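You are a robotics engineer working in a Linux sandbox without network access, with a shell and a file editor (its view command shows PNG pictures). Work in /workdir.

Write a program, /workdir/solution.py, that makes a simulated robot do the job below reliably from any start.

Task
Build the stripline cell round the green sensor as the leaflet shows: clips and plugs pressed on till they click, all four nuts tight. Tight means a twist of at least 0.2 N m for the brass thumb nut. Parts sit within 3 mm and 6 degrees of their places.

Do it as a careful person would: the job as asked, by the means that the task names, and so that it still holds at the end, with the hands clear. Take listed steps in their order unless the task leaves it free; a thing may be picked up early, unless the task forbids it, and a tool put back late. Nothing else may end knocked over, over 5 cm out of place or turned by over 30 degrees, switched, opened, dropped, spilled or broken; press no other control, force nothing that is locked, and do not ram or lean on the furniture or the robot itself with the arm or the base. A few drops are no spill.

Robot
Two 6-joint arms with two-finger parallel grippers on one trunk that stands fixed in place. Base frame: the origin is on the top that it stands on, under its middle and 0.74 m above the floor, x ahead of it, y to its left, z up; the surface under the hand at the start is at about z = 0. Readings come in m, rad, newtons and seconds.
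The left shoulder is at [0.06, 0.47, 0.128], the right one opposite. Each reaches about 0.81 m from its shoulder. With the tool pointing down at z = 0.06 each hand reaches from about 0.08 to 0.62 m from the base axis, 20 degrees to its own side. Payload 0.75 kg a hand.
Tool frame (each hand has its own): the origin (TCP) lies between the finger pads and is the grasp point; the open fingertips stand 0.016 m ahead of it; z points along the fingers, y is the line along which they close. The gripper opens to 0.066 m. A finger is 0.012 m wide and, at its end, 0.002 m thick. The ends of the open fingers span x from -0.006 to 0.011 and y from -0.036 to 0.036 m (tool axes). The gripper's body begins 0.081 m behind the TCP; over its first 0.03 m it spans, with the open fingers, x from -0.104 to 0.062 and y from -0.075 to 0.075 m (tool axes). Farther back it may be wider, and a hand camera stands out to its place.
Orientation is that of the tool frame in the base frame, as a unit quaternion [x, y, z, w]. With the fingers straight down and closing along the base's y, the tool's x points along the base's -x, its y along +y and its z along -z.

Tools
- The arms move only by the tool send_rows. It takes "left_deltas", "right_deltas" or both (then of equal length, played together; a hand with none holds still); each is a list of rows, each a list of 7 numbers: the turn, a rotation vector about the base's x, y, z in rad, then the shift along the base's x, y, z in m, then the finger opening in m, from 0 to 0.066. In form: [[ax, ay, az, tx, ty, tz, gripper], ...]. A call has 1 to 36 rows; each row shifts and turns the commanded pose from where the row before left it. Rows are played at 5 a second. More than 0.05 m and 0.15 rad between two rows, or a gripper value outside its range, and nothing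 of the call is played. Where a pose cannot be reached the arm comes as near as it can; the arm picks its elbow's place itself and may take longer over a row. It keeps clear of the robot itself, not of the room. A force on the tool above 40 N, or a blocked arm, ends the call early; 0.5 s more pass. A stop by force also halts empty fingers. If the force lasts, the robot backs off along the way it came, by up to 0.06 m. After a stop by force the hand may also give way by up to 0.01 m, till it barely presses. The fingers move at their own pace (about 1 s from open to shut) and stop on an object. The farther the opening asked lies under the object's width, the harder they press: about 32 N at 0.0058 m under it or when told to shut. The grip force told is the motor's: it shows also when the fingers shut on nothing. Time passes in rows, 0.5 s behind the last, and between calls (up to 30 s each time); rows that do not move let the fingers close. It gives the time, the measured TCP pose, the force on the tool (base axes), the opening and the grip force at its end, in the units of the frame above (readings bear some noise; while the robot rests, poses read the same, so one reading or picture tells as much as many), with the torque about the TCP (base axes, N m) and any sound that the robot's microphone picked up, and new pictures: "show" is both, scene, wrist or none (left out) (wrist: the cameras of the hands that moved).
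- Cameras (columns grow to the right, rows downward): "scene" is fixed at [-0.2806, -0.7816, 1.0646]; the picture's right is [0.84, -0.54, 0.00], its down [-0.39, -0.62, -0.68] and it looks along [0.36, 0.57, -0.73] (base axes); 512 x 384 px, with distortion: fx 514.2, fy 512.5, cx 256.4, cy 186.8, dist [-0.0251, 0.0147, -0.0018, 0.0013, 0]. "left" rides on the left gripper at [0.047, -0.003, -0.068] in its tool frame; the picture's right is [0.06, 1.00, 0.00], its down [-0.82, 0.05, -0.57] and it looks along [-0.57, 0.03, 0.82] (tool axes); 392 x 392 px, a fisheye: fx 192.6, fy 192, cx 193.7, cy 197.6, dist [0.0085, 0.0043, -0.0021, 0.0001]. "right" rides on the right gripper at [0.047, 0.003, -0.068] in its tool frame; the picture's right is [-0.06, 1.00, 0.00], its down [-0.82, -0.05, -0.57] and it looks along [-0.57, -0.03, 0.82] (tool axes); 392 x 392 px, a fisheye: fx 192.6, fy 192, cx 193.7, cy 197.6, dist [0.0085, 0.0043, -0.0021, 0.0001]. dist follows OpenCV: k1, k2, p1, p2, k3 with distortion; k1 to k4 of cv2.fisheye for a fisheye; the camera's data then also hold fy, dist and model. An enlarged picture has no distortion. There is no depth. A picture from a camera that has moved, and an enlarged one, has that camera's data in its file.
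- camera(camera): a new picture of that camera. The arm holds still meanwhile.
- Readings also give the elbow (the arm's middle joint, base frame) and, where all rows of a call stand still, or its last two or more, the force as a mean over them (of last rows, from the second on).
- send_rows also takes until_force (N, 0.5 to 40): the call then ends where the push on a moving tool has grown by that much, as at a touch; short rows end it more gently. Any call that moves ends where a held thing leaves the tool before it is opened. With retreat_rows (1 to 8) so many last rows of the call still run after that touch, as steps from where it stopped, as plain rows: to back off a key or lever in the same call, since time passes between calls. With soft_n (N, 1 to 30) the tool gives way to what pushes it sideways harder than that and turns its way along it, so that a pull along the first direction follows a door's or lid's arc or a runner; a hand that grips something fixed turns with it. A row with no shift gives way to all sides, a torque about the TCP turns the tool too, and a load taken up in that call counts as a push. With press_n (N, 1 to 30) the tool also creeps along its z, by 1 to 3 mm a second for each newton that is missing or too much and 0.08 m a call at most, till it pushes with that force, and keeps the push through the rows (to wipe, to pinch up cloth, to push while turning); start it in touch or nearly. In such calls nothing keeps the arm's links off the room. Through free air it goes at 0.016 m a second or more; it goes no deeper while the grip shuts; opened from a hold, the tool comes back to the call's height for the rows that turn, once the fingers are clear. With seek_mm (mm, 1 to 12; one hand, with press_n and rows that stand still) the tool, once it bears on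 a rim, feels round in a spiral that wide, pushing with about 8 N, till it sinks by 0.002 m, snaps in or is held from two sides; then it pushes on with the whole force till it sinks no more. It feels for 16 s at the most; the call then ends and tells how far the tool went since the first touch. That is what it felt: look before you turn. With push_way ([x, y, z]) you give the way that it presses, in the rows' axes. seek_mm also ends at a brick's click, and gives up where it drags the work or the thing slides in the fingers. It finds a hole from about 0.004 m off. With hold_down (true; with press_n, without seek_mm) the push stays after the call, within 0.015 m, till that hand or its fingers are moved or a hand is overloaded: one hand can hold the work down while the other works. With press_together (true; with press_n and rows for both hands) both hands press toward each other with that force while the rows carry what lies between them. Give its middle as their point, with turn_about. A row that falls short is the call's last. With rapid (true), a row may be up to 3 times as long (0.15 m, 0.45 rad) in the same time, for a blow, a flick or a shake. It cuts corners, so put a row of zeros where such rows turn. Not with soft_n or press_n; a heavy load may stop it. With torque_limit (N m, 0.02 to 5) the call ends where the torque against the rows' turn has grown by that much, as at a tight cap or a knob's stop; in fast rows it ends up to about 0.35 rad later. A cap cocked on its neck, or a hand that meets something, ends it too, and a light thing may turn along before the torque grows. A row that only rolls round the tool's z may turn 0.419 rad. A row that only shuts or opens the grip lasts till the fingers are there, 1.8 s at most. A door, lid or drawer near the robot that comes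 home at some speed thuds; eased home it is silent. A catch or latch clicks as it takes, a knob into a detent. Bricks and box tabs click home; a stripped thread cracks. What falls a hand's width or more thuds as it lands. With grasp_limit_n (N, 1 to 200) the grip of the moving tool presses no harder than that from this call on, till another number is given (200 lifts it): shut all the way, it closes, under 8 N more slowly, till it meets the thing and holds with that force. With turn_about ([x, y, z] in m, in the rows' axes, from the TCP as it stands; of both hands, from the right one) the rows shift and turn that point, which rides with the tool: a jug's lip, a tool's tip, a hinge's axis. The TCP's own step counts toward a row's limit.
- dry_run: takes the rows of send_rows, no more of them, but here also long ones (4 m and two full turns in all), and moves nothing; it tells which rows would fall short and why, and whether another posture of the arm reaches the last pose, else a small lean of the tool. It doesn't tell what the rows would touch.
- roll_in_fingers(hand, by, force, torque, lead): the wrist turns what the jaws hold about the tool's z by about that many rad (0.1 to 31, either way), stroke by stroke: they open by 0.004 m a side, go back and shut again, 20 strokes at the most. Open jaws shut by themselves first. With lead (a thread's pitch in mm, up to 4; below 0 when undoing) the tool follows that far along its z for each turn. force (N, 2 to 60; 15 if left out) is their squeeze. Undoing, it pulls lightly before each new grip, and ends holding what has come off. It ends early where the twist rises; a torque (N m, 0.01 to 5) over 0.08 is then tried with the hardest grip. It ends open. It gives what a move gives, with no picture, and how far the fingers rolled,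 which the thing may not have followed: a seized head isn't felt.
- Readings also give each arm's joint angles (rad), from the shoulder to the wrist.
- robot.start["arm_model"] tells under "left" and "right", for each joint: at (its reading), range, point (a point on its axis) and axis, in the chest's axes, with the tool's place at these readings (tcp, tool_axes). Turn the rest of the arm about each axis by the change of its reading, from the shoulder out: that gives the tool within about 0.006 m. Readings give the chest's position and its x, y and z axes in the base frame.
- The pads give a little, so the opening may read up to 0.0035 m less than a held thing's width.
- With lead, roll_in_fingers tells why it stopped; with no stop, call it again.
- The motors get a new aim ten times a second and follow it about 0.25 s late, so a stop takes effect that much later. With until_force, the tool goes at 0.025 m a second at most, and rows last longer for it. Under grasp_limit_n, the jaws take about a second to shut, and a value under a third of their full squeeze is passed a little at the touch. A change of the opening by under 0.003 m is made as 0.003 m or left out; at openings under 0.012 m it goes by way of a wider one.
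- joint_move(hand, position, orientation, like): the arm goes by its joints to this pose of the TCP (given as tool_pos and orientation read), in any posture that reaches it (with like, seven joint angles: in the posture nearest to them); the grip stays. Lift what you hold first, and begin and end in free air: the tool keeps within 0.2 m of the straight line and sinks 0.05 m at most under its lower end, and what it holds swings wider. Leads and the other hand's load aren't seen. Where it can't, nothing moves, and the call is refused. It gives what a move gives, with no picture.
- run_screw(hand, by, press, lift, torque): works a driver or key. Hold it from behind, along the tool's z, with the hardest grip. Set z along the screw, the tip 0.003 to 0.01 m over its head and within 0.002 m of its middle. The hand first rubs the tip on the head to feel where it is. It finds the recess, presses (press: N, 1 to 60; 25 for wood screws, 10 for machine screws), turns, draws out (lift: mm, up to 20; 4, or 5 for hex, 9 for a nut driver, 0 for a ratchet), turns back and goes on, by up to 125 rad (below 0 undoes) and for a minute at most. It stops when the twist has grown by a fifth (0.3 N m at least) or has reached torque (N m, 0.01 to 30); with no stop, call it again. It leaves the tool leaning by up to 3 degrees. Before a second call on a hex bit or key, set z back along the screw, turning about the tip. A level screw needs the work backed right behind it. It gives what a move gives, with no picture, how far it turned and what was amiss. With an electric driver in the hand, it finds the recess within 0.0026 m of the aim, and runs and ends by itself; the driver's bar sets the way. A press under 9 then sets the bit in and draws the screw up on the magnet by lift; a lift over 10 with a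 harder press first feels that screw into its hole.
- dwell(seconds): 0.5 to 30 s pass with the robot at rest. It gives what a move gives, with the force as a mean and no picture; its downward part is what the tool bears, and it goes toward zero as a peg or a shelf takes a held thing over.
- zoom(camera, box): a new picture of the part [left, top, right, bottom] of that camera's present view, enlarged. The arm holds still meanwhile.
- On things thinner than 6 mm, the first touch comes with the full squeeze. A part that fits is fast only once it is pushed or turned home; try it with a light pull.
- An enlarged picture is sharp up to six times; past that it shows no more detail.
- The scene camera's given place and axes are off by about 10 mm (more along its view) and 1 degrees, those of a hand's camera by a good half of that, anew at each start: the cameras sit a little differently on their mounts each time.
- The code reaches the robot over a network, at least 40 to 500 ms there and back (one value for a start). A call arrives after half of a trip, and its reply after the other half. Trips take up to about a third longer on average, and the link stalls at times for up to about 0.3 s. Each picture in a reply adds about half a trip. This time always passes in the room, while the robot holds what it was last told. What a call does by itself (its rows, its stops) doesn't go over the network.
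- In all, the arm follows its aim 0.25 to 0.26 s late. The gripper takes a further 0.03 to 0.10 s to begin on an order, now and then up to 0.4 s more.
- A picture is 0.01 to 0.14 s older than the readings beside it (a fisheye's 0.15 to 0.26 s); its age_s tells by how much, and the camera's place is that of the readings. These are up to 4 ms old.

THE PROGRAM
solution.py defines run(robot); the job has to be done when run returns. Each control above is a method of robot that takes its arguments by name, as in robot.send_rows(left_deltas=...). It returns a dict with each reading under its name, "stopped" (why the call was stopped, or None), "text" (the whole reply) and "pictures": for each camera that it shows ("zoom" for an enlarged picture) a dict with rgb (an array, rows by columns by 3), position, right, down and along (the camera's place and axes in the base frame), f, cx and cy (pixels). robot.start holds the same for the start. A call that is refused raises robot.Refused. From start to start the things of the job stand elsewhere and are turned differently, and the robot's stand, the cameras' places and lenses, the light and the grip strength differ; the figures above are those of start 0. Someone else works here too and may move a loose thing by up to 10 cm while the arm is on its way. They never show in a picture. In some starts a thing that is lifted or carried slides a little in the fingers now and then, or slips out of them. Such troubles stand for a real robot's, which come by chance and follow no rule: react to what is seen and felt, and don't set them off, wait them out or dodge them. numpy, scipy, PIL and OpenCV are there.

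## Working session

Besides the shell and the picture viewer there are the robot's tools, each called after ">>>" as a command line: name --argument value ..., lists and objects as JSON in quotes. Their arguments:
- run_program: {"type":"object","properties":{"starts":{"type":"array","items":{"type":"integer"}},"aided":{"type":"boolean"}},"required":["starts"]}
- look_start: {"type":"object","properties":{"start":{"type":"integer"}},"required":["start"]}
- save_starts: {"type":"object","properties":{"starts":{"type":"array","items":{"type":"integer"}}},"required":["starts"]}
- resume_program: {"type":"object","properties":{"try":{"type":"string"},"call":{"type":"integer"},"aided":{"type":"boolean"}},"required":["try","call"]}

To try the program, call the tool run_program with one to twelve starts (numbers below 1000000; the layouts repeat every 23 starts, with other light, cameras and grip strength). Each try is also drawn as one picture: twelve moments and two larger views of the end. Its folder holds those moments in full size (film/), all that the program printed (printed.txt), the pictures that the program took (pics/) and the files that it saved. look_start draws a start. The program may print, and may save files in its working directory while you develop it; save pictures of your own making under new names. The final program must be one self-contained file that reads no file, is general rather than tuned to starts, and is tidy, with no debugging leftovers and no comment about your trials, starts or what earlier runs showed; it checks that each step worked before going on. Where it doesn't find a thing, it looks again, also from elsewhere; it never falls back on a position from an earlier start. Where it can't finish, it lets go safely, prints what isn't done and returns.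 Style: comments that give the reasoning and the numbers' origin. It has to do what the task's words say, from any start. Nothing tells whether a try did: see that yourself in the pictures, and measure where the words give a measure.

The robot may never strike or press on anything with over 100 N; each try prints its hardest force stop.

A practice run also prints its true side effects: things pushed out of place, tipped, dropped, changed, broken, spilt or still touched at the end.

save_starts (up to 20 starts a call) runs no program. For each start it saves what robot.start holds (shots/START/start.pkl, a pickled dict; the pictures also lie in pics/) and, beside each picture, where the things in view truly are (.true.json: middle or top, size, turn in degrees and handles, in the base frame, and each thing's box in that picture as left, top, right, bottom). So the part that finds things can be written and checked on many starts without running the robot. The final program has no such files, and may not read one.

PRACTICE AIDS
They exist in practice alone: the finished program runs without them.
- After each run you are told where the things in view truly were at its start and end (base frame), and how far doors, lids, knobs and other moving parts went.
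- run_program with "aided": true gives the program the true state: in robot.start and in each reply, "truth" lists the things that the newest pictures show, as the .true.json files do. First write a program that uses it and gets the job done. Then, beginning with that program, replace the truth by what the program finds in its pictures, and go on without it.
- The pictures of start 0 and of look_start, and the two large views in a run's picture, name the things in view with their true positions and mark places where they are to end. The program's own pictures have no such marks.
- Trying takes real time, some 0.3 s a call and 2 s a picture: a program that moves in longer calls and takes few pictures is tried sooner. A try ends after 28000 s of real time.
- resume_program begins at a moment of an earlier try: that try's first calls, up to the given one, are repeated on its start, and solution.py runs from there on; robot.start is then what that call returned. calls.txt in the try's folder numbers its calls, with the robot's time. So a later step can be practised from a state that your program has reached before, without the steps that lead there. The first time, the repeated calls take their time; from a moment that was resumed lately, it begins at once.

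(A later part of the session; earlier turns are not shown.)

```bash
cd /workdir && sed 's/  */ /g' runs/022_start1/printed.txt | cut -c1-260 | head -90
```

```text
[22] checkpoint 0 t 51.2 wall 57
[22] sensor right 0.32 0.0 0.0
[30] seen [-1.26 -3.62 0.85 0.55 0.51 0.27] 0.75 w 34.9
[38] held [-0.62 -0.99 0.39 0.71 -1.01 -0.18] 0.59 trim [ 0.16 -1.02 1.02 0.05 0.52 0.38]
[38] over [-0.32 -0.12 5.46 -0.18 0.34 0.01] F [ 6.2 11.4 -1.6]
[39] in [ 0.13 0.54 0.95 0.51 -0.11 -0.18] F [2.1 3.3 8.5]
[40] down [ 0.24 0.53 0.95 0.52 -0.1 -0.11] F [-3.1 -7.3 4.7]
[44] checkpoint 1 t 84.7 wall 96
[44] insulator left 0.25 0.0 0.0
[54] seen [-5.91 -2.63 2.17 0.11 -0.12 0.01] 0.79 w 18.1
[61] held [-0.33 -0.39 0.11 0.23 -0.05 0. ] 0.48 trim [-0.48 -0.31 -0.71 -0.05 0.07 -0.01]
[61] over [-0.27 0.47 48.09 0.23 0.14 -0.04] F [ 3.5 -6.8 -2.7]
[62] in [ 0.25 -0.14 37.81 -0.48 -0.28 -0.05] F [ 0.5 -1.4 3.8]
[63] low [ 0.06 -0.17 7.78 -0.65 -0.38 0.5 ] F [ 1.7 -1.9 3.1]
[64] down [-0.03 0.15 0.53 -0.15 -0.09 0.26] F [-2.4 5. 7.3]
[68] checkpoint 2 t 114.5 wall 134
[68] insulator left 0.79 20.0 20.0
[77] seen [ 0.34 9.73 3.34 0.14 -0.09 0.02] 0.0 w 0.0
[85] held [-5.89 -0.64 0.26 -0.36 -4.03 -0.16] 0.07 trim [0.15 0.32 0.04 0.22 0.33 0.06]
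[85] over [ 0.31 -0.94 52.19 -0.41 -0.45 0.27] F [ 4.1 -15. 0.4]
[86] in [-1.8 0.19 40.13 -0.41 -0.03 0.05] F [ 1.1 -3.1 2.7]
[87] low [ 2.84 -2.87 23.5 -1.93 -0.83 0.2 ] F [ 0.7 -1.9 9.2]
[88] down [ 4.36 -5.78 20.81 -2.49 -1.28 0.09] F [-1.5 9.9 20.3]
Traceback (most recent call last):
 File "solution.py", line 1671, in run
 a.line(shifted(a.pose,Z*0.04)); a.look()
 ~~~~~~^^^^^^^^^^^^^^^^^^^^^^^^
 File "solution.py", line 895, in line
 return self.follow(self.solve(nudged(start, np.outer(np.arange(1, n + 1) / n, way))), **options)
 ~~~~~~~~~~~^^^^^^^^^^^^^^^^^^^^^^^^^^^^^^^^^^^^^^^^^^^^^^^^^^^^^^^^^^^^^^^^^^^^^^^^^^^^^^
 File "solution.py", line 881, in follow
 reply = self.send(rows[i:i + 36], **options)
 File "solution.py", line 1642, in new
 r=old(s,*a,**k); after(r,s,*a,**k); return r
 File "solution.py", line 864, in send
 return self.note(self.robot.send_rows(**{f"{self.side}_deltas": rows}, **options))
 ~~~~~~~~~~~~~~~~~~~~^^^^^^^^^^^^^^^^^^^^^^^^^^^^^^^^^^^^^^^^^^^^
 File "solution.py", line 1606, in f
 try: r=getattr(s.r,n)(**k)
 ~~~~~~~~~~~~~~^^^^^
Refused: row 1 steps farther than a row can; nothing moved
```

```bash
cd /workdir && wc -l src/* dev/*.py
```

```text
    97 src/10_geom.py
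    76 src/20_cam.py
   184 src/30_solids.py
   139 src/35_parts.py
    61 src/38_view.py
   153 src/40_fit.py
    86 src/50_kin.py
   146 src/60_arm.py
   137 src/65_calib.py
   110 src/70_find.py
   113 src/75_bench.py
   119 src/80_plan.py
    92 src/85_job.py
    74 src/87_skills.py
  1578 dev/_all.py
    43 dev/cam0.py
    19 dev/col1.py
    34 dev/col2.py
    12 dev/ctl1.py
    15 dev/ctl2.py
    64 dev/dimfit.py
    53 dev/dims.py
    18 dev/e1.py
    26 dev/e2.py
    23 dev/e3.py
    31 dev/e4.py
    26 dev/exp_head.py
    14 dev/fing1.py
    69 dev/fing2.py
    56 dev/head.py
    32 dev/kin1.py
    41 dev/kin2.py
    69 dev/lib.py
    30 dev/m1.py
    16 dev/m2.py
    27 dev/m3.py
     5 dev/mk.py
    38 dev/platefit.py
    12 dev/s1.py
    17 dev/t1.py
    14 dev/t10.py
    16 dev/t11.py
    15 dev/t12.py
     9 dev/t13.py
    17 dev/t14.py
    12 dev/t15.py
    13 dev/t16.py
    17 dev/t17.py
    31 dev/t18.py
    14 dev/t2.py
     5 dev/t3.py
    27 dev/t4.py
    11 dev/t5.py
    14 dev/t6.py
    20 dev/t7.py
    24 dev/t8.py
    20 dev/t9.py
    21 dev/x0.py
    26 dev/x1.py
    24 dev/x2.py
    10 dev/x3.py
    15 dev/x4.py
  4330 total
```

```bash
cd /workdir && cat src/10_geom.py src/20_cam.py src/30_solids.py src/35_parts.py
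```

```text
import copy
import functools
import itertools

import numpy as np
import cv2
from scipy import ndimage
from scipy.spatial import ConvexHull
from scipy.spatial.transform import Rotation


# ---------------------------------------------------------------------------------------------
# Poses are 4 x 4 matrices, alone or stacked. Lengths are in metres and angles in radians.

X, Y, Z = np.eye(3)
MM, DEG = 0.001, np.pi / 180
AROUND = np.vstack([np.eye(3), -np.eye(3)])
norm = np.linalg.norm


def unit(v):
    v = np.asarray(v, float)
    return v / np.maximum(norm(v, axis=-1, keepdims=True), 1e-12)


def turn(vector):
    return Rotation.from_rotvec(np.array(vector, float).reshape(-1, 3)).as_matrix().reshape(np.shape(vector) + (3,))


def about(axis, angle):
    return turn(np.multiply.outer(angle, axis))


def frame(R=np.eye(3), p=np.zeros(3)):
    T = np.zeros(np.broadcast_shapes(np.shape(R)[:-2], np.shape(p)[:-1]) + (4, 4))
    T[..., :3, :3], T[..., :3, 3], T[..., 3, 3] = R, p, 1
    return T


def flat(x, y, z=0.0, yaw=0.0):
    return frame(about(Z, yaw), [x, y, z])


def inverse(T):
    back = np.swapaxes(T[..., :3, :3], -1, -2)
    return frame(back, -(back @ T[..., :3, 3:])[..., 0])


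def apply(T, points):
    shift = T[..., None, :3, 3] if T.ndim > 2 else T[:3, 3]
    return np.asarray(points, float) @ np.swapaxes(T[..., :3, :3], -1, -2) + shift


def shifted(T, step):
    return frame(T[..., :3, :3], T[..., :3, 3] + step)


def nudged(T, step):
    """T moved by (shift, rotation vector about its own origin), both in the outer frame's axes."""
    return frame(turn(step[..., 3:]) @ T[..., :3, :3], T[..., :3, 3] + step[..., :3])


def gap(A, B):
    """The step for which nudged(B, step) is A."""
    R = A[..., :3, :3] @ np.swapaxes(B[..., :3, :3], -1, -2)
    return np.concatenate([A[..., :3, 3] - B[..., :3, 3], Rotation.from_matrix(R).as_rotvec()], -1)


def yaw_of(T):
    return np.arctan2(T[1, 0], T[0, 0])


def wrap(angle, period=2 * np.pi):
    return (angle + period / 2) % period - period / 2


def angle_between(a, b):
    return np.arctan2(norm(np.cross(a, b), axis=-1), np.sum(np.multiply(a, b), -1))


def swing(a, b):
    """The shortest rotation that takes direction a to direction b."""
    axis = np.cross(unit(a), unit(b))
    if norm(axis) < 1e-9:
        axis = np.cross(a, [0.6, 0.8, 0.01])
    return about(unit(axis), angle_between(a, b))


def certainty(*sigmas):
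    """Information matrix of independent errors."""
    return np.diag(1 / np.hstack(sigmas) ** 2)


def derivative(function, x, h=1e-6):
    """The function's value at x and its Jacobian there."""
    value = function(x)
    return value, np.stack([(function(x + h * e) - value) / h for e in np.eye(len(x))], -1)


def told_pose(data):
    """Where a picture's data say that its camera was."""
    u, _, vt = np.linalg.svd(np.array([data["right"], data["down"], data["along"]], float).T)
    return frame(u @ vt, data["position"])


class Picture:
    """One picture with its lens. Points are given in the camera's own axes (right, down, along)."""

    def __init__(self, data):
        self.rgb = data["rgb"]
        self.f = np.array([data["f"], data.get("fy", data["f"])], float)
        self.c = np.array([data["cx"], data["cy"]], float)
        self.model = data.get("model")
        self.dist = data.get("dist")
        self.size = np.array(self.rgb.shape[1::-1])
        smooth = cv2.GaussianBlur(self.rgb.astype(np.float32), (0, 0), 0.7)
        self.soft = np.sqrt(smooth + 4)                  # the root evens out the grain of dark and bright things
        # Red and blue against green, and green itself. In logarithms, exposure and colour cast only shift these;
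        # the 12 keeps the grain of black things from counting as colour.
        self.hue = np.log(smooth + 12) @ np.float32([[1, 0, 0], [-1, -1, 1], [0, 1, 0]])

    @property
    def grid(self):
        return np.indices(self.size[::-1])[::-1].transpose(1, 2, 0)

    def _bend(self, t):
        k, t2 = self.dist, t * t
        return 1 + t2 * (k[0] + t2 * (k[1] + t2 * (k[2] + t2 * k[3])))

    def _radial(self, x):
        k1, k2, p1, p2, k3 = self.dist
        a, b = x[..., 0], x[..., 1]
        r2 = np.minimum(a * a + b * b, 2.0)
        g = 1 + r2 * (k1 + r2 * (k2 + r2 * k3))
        return np.stack([a * g + 2 * p1 * a * b + p2 * (r2 + 2 * a * a),
                         b * g + p1 * (r2 + 2 * b * b) + 2 * p2 * a * b], -1)

    def pixel(self, q):
        if self.model == "fisheye":
            r = np.hypot(q[..., 0], q[..., 1]) + 1e-12
            t = np.minimum(np.arctan2(r, q[..., 2]), 1.7)
            x = q[..., :2] * (t * self._bend(t) / r)[..., None]
        else:
            x = q[..., :2] / np.maximum(q[..., 2:], 1e-4)
            if self.model == "radial":
                x = self._radial(x)
        return x * self.f + self.c

    def ray(self, uv):
        x = (np.asarray(uv, float) - self.c) / self.f
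        if self.model == "fisheye":
            bent = norm(x, axis=-1) + 1e-12
            t = bent
            for _ in range(5):
                t = bent / self._bend(t)
            return np.concatenate([x * (np.sin(t) / bent)[..., None], np.cos(t)[..., None]], -1)
        if self.model == "radial":
            seen = x
            for _ in range(5):
                x = x + seen - self._radial(x)
        return unit(np.concatenate([x, np.ones_like(x[..., :1])], -1))

    def shows(self, uv, margin=3):
        inside = np.all((uv >= margin) & (uv <= self.size - 1 - margin), axis=-1)
        if self.model == "fisheye":                      # the corners lie outside the image circle
            inside &= norm(uv - self.c, axis=-1) < 205 - margin
        return inside

    def sample(self, layer, uv):
        uv = np.clip(uv, -10, 2000).astype(np.float32)
        grid = uv.reshape(uv.shape[0], -1, 2)
        out = cv2.remap(layer, grid[..., 0], grid[..., 1], cv2.INTER_LINEAR, borderMode=cv2.BORDER_REPLICATE)
        return out.reshape(uv.shape[:-1] + layer.shape[2:])


# Each material's typical look (8-bit RGB), then the mean and spread of its hue less that of the blue bench top.
LOOKS = dict(table=((72, 110, 165), (0.01, -0.01, -0.05), (0.05, 0.05, 0.25)),
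             grey=((185, 192, 198), (0.24, -0.24, 0.3), (0.06, 0.07, 0.35)),
             black=((30, 32, 36), (0.18, -0.15, -1.1), (0.09, 0.1, 0.35)),
             wood=((185, 165, 120), (0.4, -0.56, 0.33), (0.04, 0.05, 0.2)),
             brass=((175, 140, 45), (0.46, -0.92, 0.2), (0.07, 0.14, 0.35)),
             copper=((215, 125, 70), (0.7, -0.68, 0), (0.08, 0.12, 0.3)),
             green=((50, 160, 85), (-0.45, -0.72, 0.25), (0.15, 0.12, 0.35)),
             red=((200, 45, 45), (1.27, -0.35, -0.5), (0.25, 0.1, 0.4)),
             blue=((40, 90, 205), (-0.23, 0.26, -0.05), (0.08, 0.07, 0.35)))
MATERIALS = list(LOOKS)
TONES, HUES, HUE_SPREADS = (np.float32(column) for column in zip(*LOOKS.values()))
TONES = np.sqrt(TONES + 4)
TABLE, GREY, BLACK, WOOD = range(4)


def spaced(length, step, least=2):
    n = max(least, int(round(length / step)))
    return (np.arange(n) + 0.5) / n


def edge(points, tangent, face, other, eye, bevel=0.0):
    """Rows of (point, tangent, outward direction, point without bevel) along the edge between two faces."""
    outward, shown = unit(face + other), points
    if bevel:
        core = points - bevel * (face + other)
        across = unit(np.cross(tangent, core - eye))
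        shown = core + bevel * across * np.sign(np.sum(across * outward, -1, keepdims=True))
    return np.hstack(np.broadcast_arrays(shown, tangent, outward, points))


class Convex:
    """A convex solid, given by its corners. It hides what lies behind it, and shows no edges."""

    def __init__(self, colour, corners):
        self.colour = MATERIALS.index(colour)
        self.corners = np.asarray(corners, float)
        self.planes = np.unique(ConvexHull(self.corners).equations.round(9), axis=0)

    def hit(self, eye, rays):
        """How far along each ray the solid begins (inf for a miss)."""
        toward = rays @ self.planes[:, :3].T
        toward = np.where(np.abs(toward) < 1e-12, 1e-12, toward)
        t = -(self.planes[:, :3] @ eye + self.planes[:, 3]) / toward
        enter = np.where(toward < 0, t, -np.inf).max(-1)
        leave = np.where(toward > 0, t, np.inf).min(-1)
        return np.where((enter < leave) & (enter > 0), enter, np.inf)

    def edges(self, eye, step):
        return []


class Slab(Convex):
    """A convex outline (counterclockwise) drawn up from z0 to z1."""

    def __init__(self, colour, outline, z0, z1, foot=True, bevel=0.0):
        self.outline, self.z0, self.z1, self.foot, self.bevel = np.asarray(outline, float), z0, z1, foot, bevel
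        super().__init__(colour, [[x, y, z] for x, y in self.outline for z in (z0, z1)])

    def edges(self, eye, step):
        found = []
        ring = np.c_[self.outline, np.zeros(len(self.outline))]
        along = unit(np.roll(ring, -1, 0) - ring)
        outward = np.cross(along, Z)
        facing = np.einsum("ij,ij->i", eye - ring, outward) > 0

        def line(a, b, faces, seen):
            if seen[0] ^ seen[1] or (seen[0] and not self.bevel):      # a rounded edge shows only in outline
                length = norm(b - a) - 2 * self.bevel
                points = a + unit(b - a) * (self.bevel + length * spaced(length, step, 1)[:, None])
                found.append(edge(points, unit(b - a), *faces, eye, self.bevel))
        for i, (a, b) in enumerate(zip(ring, np.roll(ring, -1, 0))):
            line(a + Z * self.z1, b + Z * self.z1, (outward[i], Z), (facing[i], eye[2] > self.z1))
            if self.foot:
                line(a + Z * self.z0, b + Z * self.z0, (outward[i], -Z), (facing[i], eye[2] < self.z0))
            if facing[i] != facing[i - 1] and self.z1 - self.z0 > 2 * step:
                line(a + Z * self.z0, a + Z * self.z1, (outward[i], outward[i - 1]), (True, False))
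        return found


def box(colour, x0, x1, y0, y1, z0, z1, **options):
    return Slab(colour, [(x0, y0), (x1, y0), (x1, y1), (x0, y1)], z0, z1, **options)


class Round:
    """An upright cylinder; with z0 equal to z1, a flat disc (a painted ring, the mouth of a hole)."""

    def __init__(self, colour, radius, z0, z1, x=0.0, y=0.0, foot=True, bevel=0.0):
        self.colour = MATERIALS.index(colour)
        self.radius, self.z0, self.z1, self.at = radius, z0, z1, np.array([x, y, 0.0])
        self.foot, self.bevel = foot, bevel
        ring = [(np.cos(a), np.sin(a)) for a in np.arange(12) * np.pi / 6]
        self.corners = np.array([[x + radius * c, y + radius * s, z] for c, s in ring for z in (z0, z1)])

    def hit(self, eye, rays):
        e = eye - self.at
        a = rays[..., 0] ** 2 + rays[..., 1] ** 2 + 1e-15
        b = rays[..., 0] * e[0] + rays[..., 1] * e[1]
        square = b * b - a * (e[0] ** 2 + e[1] ** 2 - self.radius ** 2)
        root = np.sqrt(np.maximum(square, 0))
        dz = np.where(np.abs(rays[..., 2]) < 1e-12, 1e-12, rays[..., 2])
        t0, t1 = (self.z0 - 2e-5 - e[2]) / dz, (self.z1 + 2e-5 - e[2]) / dz
        enter = np.maximum((-b - root) / a, np.minimum(t0, t1))
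        leave = np.minimum((-b + root) / a, np.maximum(t0, t1))
        return np.where((square > 0) & (enter < leave) & (enter > 0), enter, np.inf)

    def edges(self, eye, step):
        e = eye - self.at
        a = 2 * np.pi * spaced(2 * np.pi * self.radius, step, 8)
        out = np.c_[np.cos(a), np.sin(a), 0 * a]
        side_seen = out @ e > self.radius

        def rim(chosen, z, up, bevel=0.0):
            o = out[chosen]
            return edge(self.at + self.radius * o + Z * z, np.cross(Z, o), o, Z * up, eye, bevel)
        if self.z0 == self.z1:
            return [rim(a > 0, self.z0, np.sign(e[2] - self.z0))]
        top_seen = e[2] > self.z1
        found = [rim(side_seen ^ top_seen if self.bevel else side_seen | top_seen, self.z1, 1, self.bevel)]
        if self.foot:
            found.append(rim(side_seen | (e[2] < self.z0), self.z0, -1))
        far = np.hypot(e[0], e[1])
        if far > 1.2 * self.radius:
            length = self.z1 - self.z0 - self.bevel
            for side in (-1, 1):
                o = about(Z, side * np.arccos(self.radius / far)) @ (e * [1, 1, 0]) / far
                points = self.at + self.radius * o + Z * (self.z0 + length * spaced(length, step)[:, None])
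                found.append(edge(points, Z, o, o, eye))
        return found


class Body:
    """Solids that share a pose."""

    def __init__(self, solids, pose):
        self.solids, self.pose = solids, pose
        self.own_corners = np.vstack([solid.corners for solid in solids])
        self.own_middle = (self.own_corners.min(0) + self.own_corners.max(0)) / 2
        self.radius = 1.04 * norm(self.own_corners - self.own_middle, axis=1).max()

    @property
    def at(self):
        return self.pose[:3, 3]

    @property
    def middle(self):
        return apply(self.pose, self.own_middle)

    @property
    def corners(self):
        return apply(self.pose, self.own_corners)

    def moved(self, pose):
        twin = copy.copy(self)
        twin.pose = pose
        return twin

    def edges(self, eye, step):
        """Edge samples in the outer frame: points, tangents, outward directions, and the sharp edges' points."""
        own = apply(inverse(self.pose), eye)
        rows = np.vstack([row for solid in self.solids for row in solid.edges(own, step)])
        R = self.pose[:3, :3]
        return apply(self.pose, rows[:, :3]), rows[:, 3:6] @ R.T, rows[:, 6:9] @ R.T, apply(self.pose, rows[:, 9:])


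def cast(bodies, eye, rays):
    """Distance, material and index of the body that each ray meets first (-1: none)."""
    depth = np.full(rays.shape[:-1], np.inf)
    material = np.zeros(rays.shape[:-1], int)
    which = np.full(rays.shape[:-1], -1)
    for i, body in enumerate(bodies):
        toward = body.middle - eye
        spare = toward @ toward - body.radius ** 2
        near = rays @ toward > (np.sqrt(spare) if spare > 0 else -np.inf)
        if near.any():
            own_eye, own_rays = apply(inverse(body.pose), eye), rays[near] @ body.pose[:3, :3]
            hits = np.array([solid.hit(own_eye, own_rays) for solid in body.solids])
            first = hits.min(0) < depth[near]
            near[near] = first
            depth[near], which[near] = hits.min(0)[first], i
            material[near] = np.array([solid.colour for solid in body.solids])[hits.argmin(0)[first]]
    return depth, material, which


# ---------------------------------------------------------------------------------------------
# The kit and the hand. Their measures (in mm) were taken from enlarged pictures.

def rod(colour, radius, z0, z1, x=0, y=0, bevel=0, **options):
    return Round(colour, *np.array([radius, z0, z1, x, y]) * MM, bevel=bevel * MM, **options)


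def block(colour, xs, ys, zs, bevel=0, **options):
    return box(colour, *np.r_[sorted(xs), sorted(ys), sorted(zs)] * MM, bevel=bevel * MM, **options)


def hole(radius, z, x=0, y=0):
    """The mouth of a hole: a dark disc just off the face that it is in."""
    z += 0.05 if z > 0 else -0.05
    return rod("black", radius, z, z, x, y)


def surface(solids, step):
    """Points all over the solids, about `step` apart."""
    points = []
    for solid in solids:
        for triangle in solid.corners[ConvexHull(solid.corners).simplices]:
            n = int(2 * np.ptp(triangle, axis=0).max() / step) + 1
            points.append(np.array([(a, b, n - a - b) for a in range(n + 1) for b in range(n + 1 - a)]) / n @ triangle)
    points = np.vstack(points)
    sparse = points[np.unique(points // step, axis=0, return_index=True)[1]]
    return np.vstack([sparse] + [solid.corners for solid in solids])


# The plate's frame has x across the plate, y along it toward the blue jack, and its origin on the top face.
PLATE_TOP = 12 * MM
JACK_Y, PIN_Y, STUD_X, STUD_Y = 140, 90, 56, 52
JACK_H, PIN_H, STUD_H = 12.5, 45, 88
SIGNS = (1, -1)
PINS = [(0, s * PIN_Y) for s in SIGNS]
STUDS = [(u * STUD_X, s * STUD_Y) for s in SIGNS for u in SIGNS]

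PLATE = [block("grey", (-75, 75), (-165, 165), (-8, 0), foot=False)]
PLATE += [rod("grey", 3, 0, STUD_H, x, y, bevel=1.5) for x, y in STUDS]
for s, colour in zip(SIGNS, ("blue", "red")):
    PLATE += [rod(colour, 16, 0.7, 0.7, 0, s * JACK_Y), rod("grey", 9, 0, JACK_H, 0, s * JACK_Y, foot=False),
              hole(4, JACK_H, 0, s * JACK_Y), rod("brass", 3, 0, PIN_H, 0, s * PIN_Y, bevel=1.2),
              block("grey", (-22.3, 22.3), (s * 29.5, s * 32.3), (0, 5), foot=False)]
    PLATE += [block("grey", (u * 19.5, u * 22.3), (s * 12, s * 29.5), (0, 5), foot=False) for u in SIGNS]

UPRIGHT, INVERTED, LYING = np.eye(3), about(Y, np.pi), about(Y, np.pi / 2)


class Kind:
    """A sort of part. Its frame stands on the face that it is seated on, with z up as it is built in.

    The pads close on its `width`, `hold` above that face. `rests` are the ways in which it can lie loose.
    `seats` are its places on the plate, and it first meets its pin, stud or socket `entry` above them.
    """

    def __init__(self, name, colour, solids, width, hold, rests, seats, entry):
        self.name, self.colour, self.solids, self.rests = name, MATERIALS.index(colour), solids, rests
        self.width, self.hold, self.entry = width * MM, hold * MM, entry * MM
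        self.seats = [frame(p=np.array(seat) * MM) for seat in seats]
        self.round = isinstance(solids[0], Round)
        self.points = surface([solid for solid in solids if solid.z1 > solid.z0], 8 * MM)
        self.large = np.ptp(solids[0].corners) > 0.15


def tube(radius, length, bore):
    return [rod("grey", radius, 0, length), hole(bore, 0), hole(bore, length)]


def plug(colour, length, y):
    solids = [rod(colour, 8.3, 11, length, bevel=1.5, foot=False), rod("grey", 9.2, 0, 11), rod("grey", 3.1, -8.3, 0)]
    return Kind(f"{colour} plug", colour, solids, 16.6, 20, ANY_WAY, [(0, y, JACK_H)], 8.3)


ANY_WAY = [UPRIGHT, LYING, INVERTED]
STRIP_OUTLINE = np.array([(10, -100), (24, -60), (24, 60), (10, 100), (-10, 100), (-24, 60), (-24, -60), (-10, -100)])
SENSOR = Kind("sensor", "green", [block("green", (-18, 18), (-28, 28), (0, 18), bevel=2)],
              36, 12, [UPRIGHT], [(0, 0, 0)], 5)
INSULATOR = Kind("insulator", "grey", tube(10, 34, 3.25),
                 20, 22, [UPRIGHT, LYING], [(x, y, 0) for x, y in PINS], PIN_H)
STRIP = Kind("strip", "copper", [Slab("copper", STRIP_OUTLINE * MM, 0, 2 * MM)] + [hole(3.4, 2, x, y) for x, y in PINS],
             48, 1.5, [UPRIGHT], [(0, 0, 34)], PIN_H - 34)
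CLIP = Kind("clip", "black", [rod("black", 8, 0, 15, bevel=2), hole(3.1, 0)],
            16, 8.5, ANY_WAY, [(x, y, 36) for x, y in PINS], PIN_H - 36)
PILLAR = Kind("pillar", "grey", tube(9, 72, 3.4),
              18, 58, [UPRIGHT, LYING], [(x, y, 0) for x, y in STUDS], STUD_H)
ROOF = Kind("roof", "black", [block("grey", (-70, 70), (-100, 100), (0, 3)),
                              block("black", (-8.5, 8.5), (-24.5, 24.5), (3, 27), bevel=2)]
            + [hole(3.5, 3, x, y) for x, y in STUDS], 17, 14, [UPRIGHT], [(0, 0, 72)], STUD_H - 72)
NUT = Kind("nut", "brass", [rod("brass", 12.75, 6, 17), rod("brass", 8, 0, 6), hole(3.3, 0), hole(3.3, 17)],
           25.5, 11, ANY_WAY, [(x, y, 75) for x, y in STUDS], STUD_H - 75)
BLUE_PLUG, RED_PLUG = plug("blue", 40, JACK_Y), plug("red", 30, -JACK_Y)
STEPS = [SENSOR, INSULATOR, STRIP, CLIP, PILLAR, ROOF, NUT, BLUE_PLUG, RED_PLUG]       # the leaflet's order
# This grey block is no part of the cell, but unless it is known it can be taken for pillars on their sides.
HOLDER = Kind("holder", "grey", [block("grey", (-15, 15), (-40, 40), (0, 20))] + [hole(4, 20, 0, s * 19) for s in SIGNS],
              30, 0, [UPRIGHT], [(0, 0, 0)], 0)
PEG = [rod("grey", 3, 0, 28)]                            # what a pillar stands on in its rack

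# A finger's corners in the tool frame, with y counted from the tip of its pad: its end, its root and its carriage.
FINGER = [np.array([(-1.5, 0, 16), (6, 0, 16), (8.5, 1.6, 16), (-1.5, 2, 16),
                    (-25.5, 6.7, -50), (-25.5, 26, -45), (21, 26, -45), (21, 6.7, -50), (16.6, 19.8, -25)]) * MM,
          block("black", (-28, 28), (7, 26), (-50, -45)).corners, block("black", (-18, 18), (7, 26), (-81, -45)).corners]
# The rest of the hand: its rail, its motor, and a camera on either side.
PALM = [block("black", *sides) for sides in (((-22, 22), (-72, 72), (-103, -81)), ((-30, 30), (-20, 20), (-135, -100)),
                                             ((-104, -55), (-21, 21), (-140, -100)), ((20, 62), (-8, 8), (-100, -81)),
                                             ((43, 62), (-8, 8), (-88, -66)))]


@functools.lru_cache(None)
def fingers(width):
    """Both fingers at this opening (mm), 0.7 mm thicker all round: no edge that near to them can be trusted."""
    skin = 0.7 * MM * AROUND
    return [Convex("black", ((corners[:, None] + skin).reshape(-1, 3) + Y * width * MM / 2) * [1, s, 1])
            for corners in FINGER for s in SIGNS]


FINGER_POINTS = surface([Convex("black", FINGER[0])], 5 * MM)
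CARRIAGE_POINTS = surface([Convex("black", corners) for corners in FINGER[1:]], 10 * MM)
PALM_POINTS = surface(PALM, 10 * MM)


def hand_points(opening):
    """Points on the fingers, and on the rest of the hand."""
    slim, bulky = (np.vstack([(points + Y * opening / 2) * [1, s, 1] for s in SIGNS])
                   for points in (FINGER_POINTS, CARRIAGE_POINTS))
    return slim, np.vstack([bulky, PALM_POINTS])


# The robot's own fixed parts: the camera mast, whose pole leans back, and the arms' feet.
STAND = [Body([rod("grey", 50, 0, 48), rod("black", 38, 48, 105)], frame()),
         Body([rod("black", 23, z, z + 25) for z in range(0, 400, 25)], frame(about(Y, -20 * DEG), [0, 0, 0.09]))]
STAND += [Body([rod("black", 105, 0, 15), rod("black", 68, 15, 170), block("black", (-200, 0), (-50, 50), (0, 70))],
               flat(0.06, s * 0.47)) for s in SIGNS]

# The leaflet is an A3 sheet that leans back on a wedge; the bench's back wall stands just behind it.
EASEL = [Convex("grey", [(x, y, z) for x, z in ((-0.006, 0), (0.15, 0), (0.135, 0.265)) for y in (-0.213, 0.213)])]
WALL = [block("grey", (160, 400), (-700, 700), (0, 700))]
LEAFLET_LEAN = frame(about(Y, -62.5 * DEG))
```

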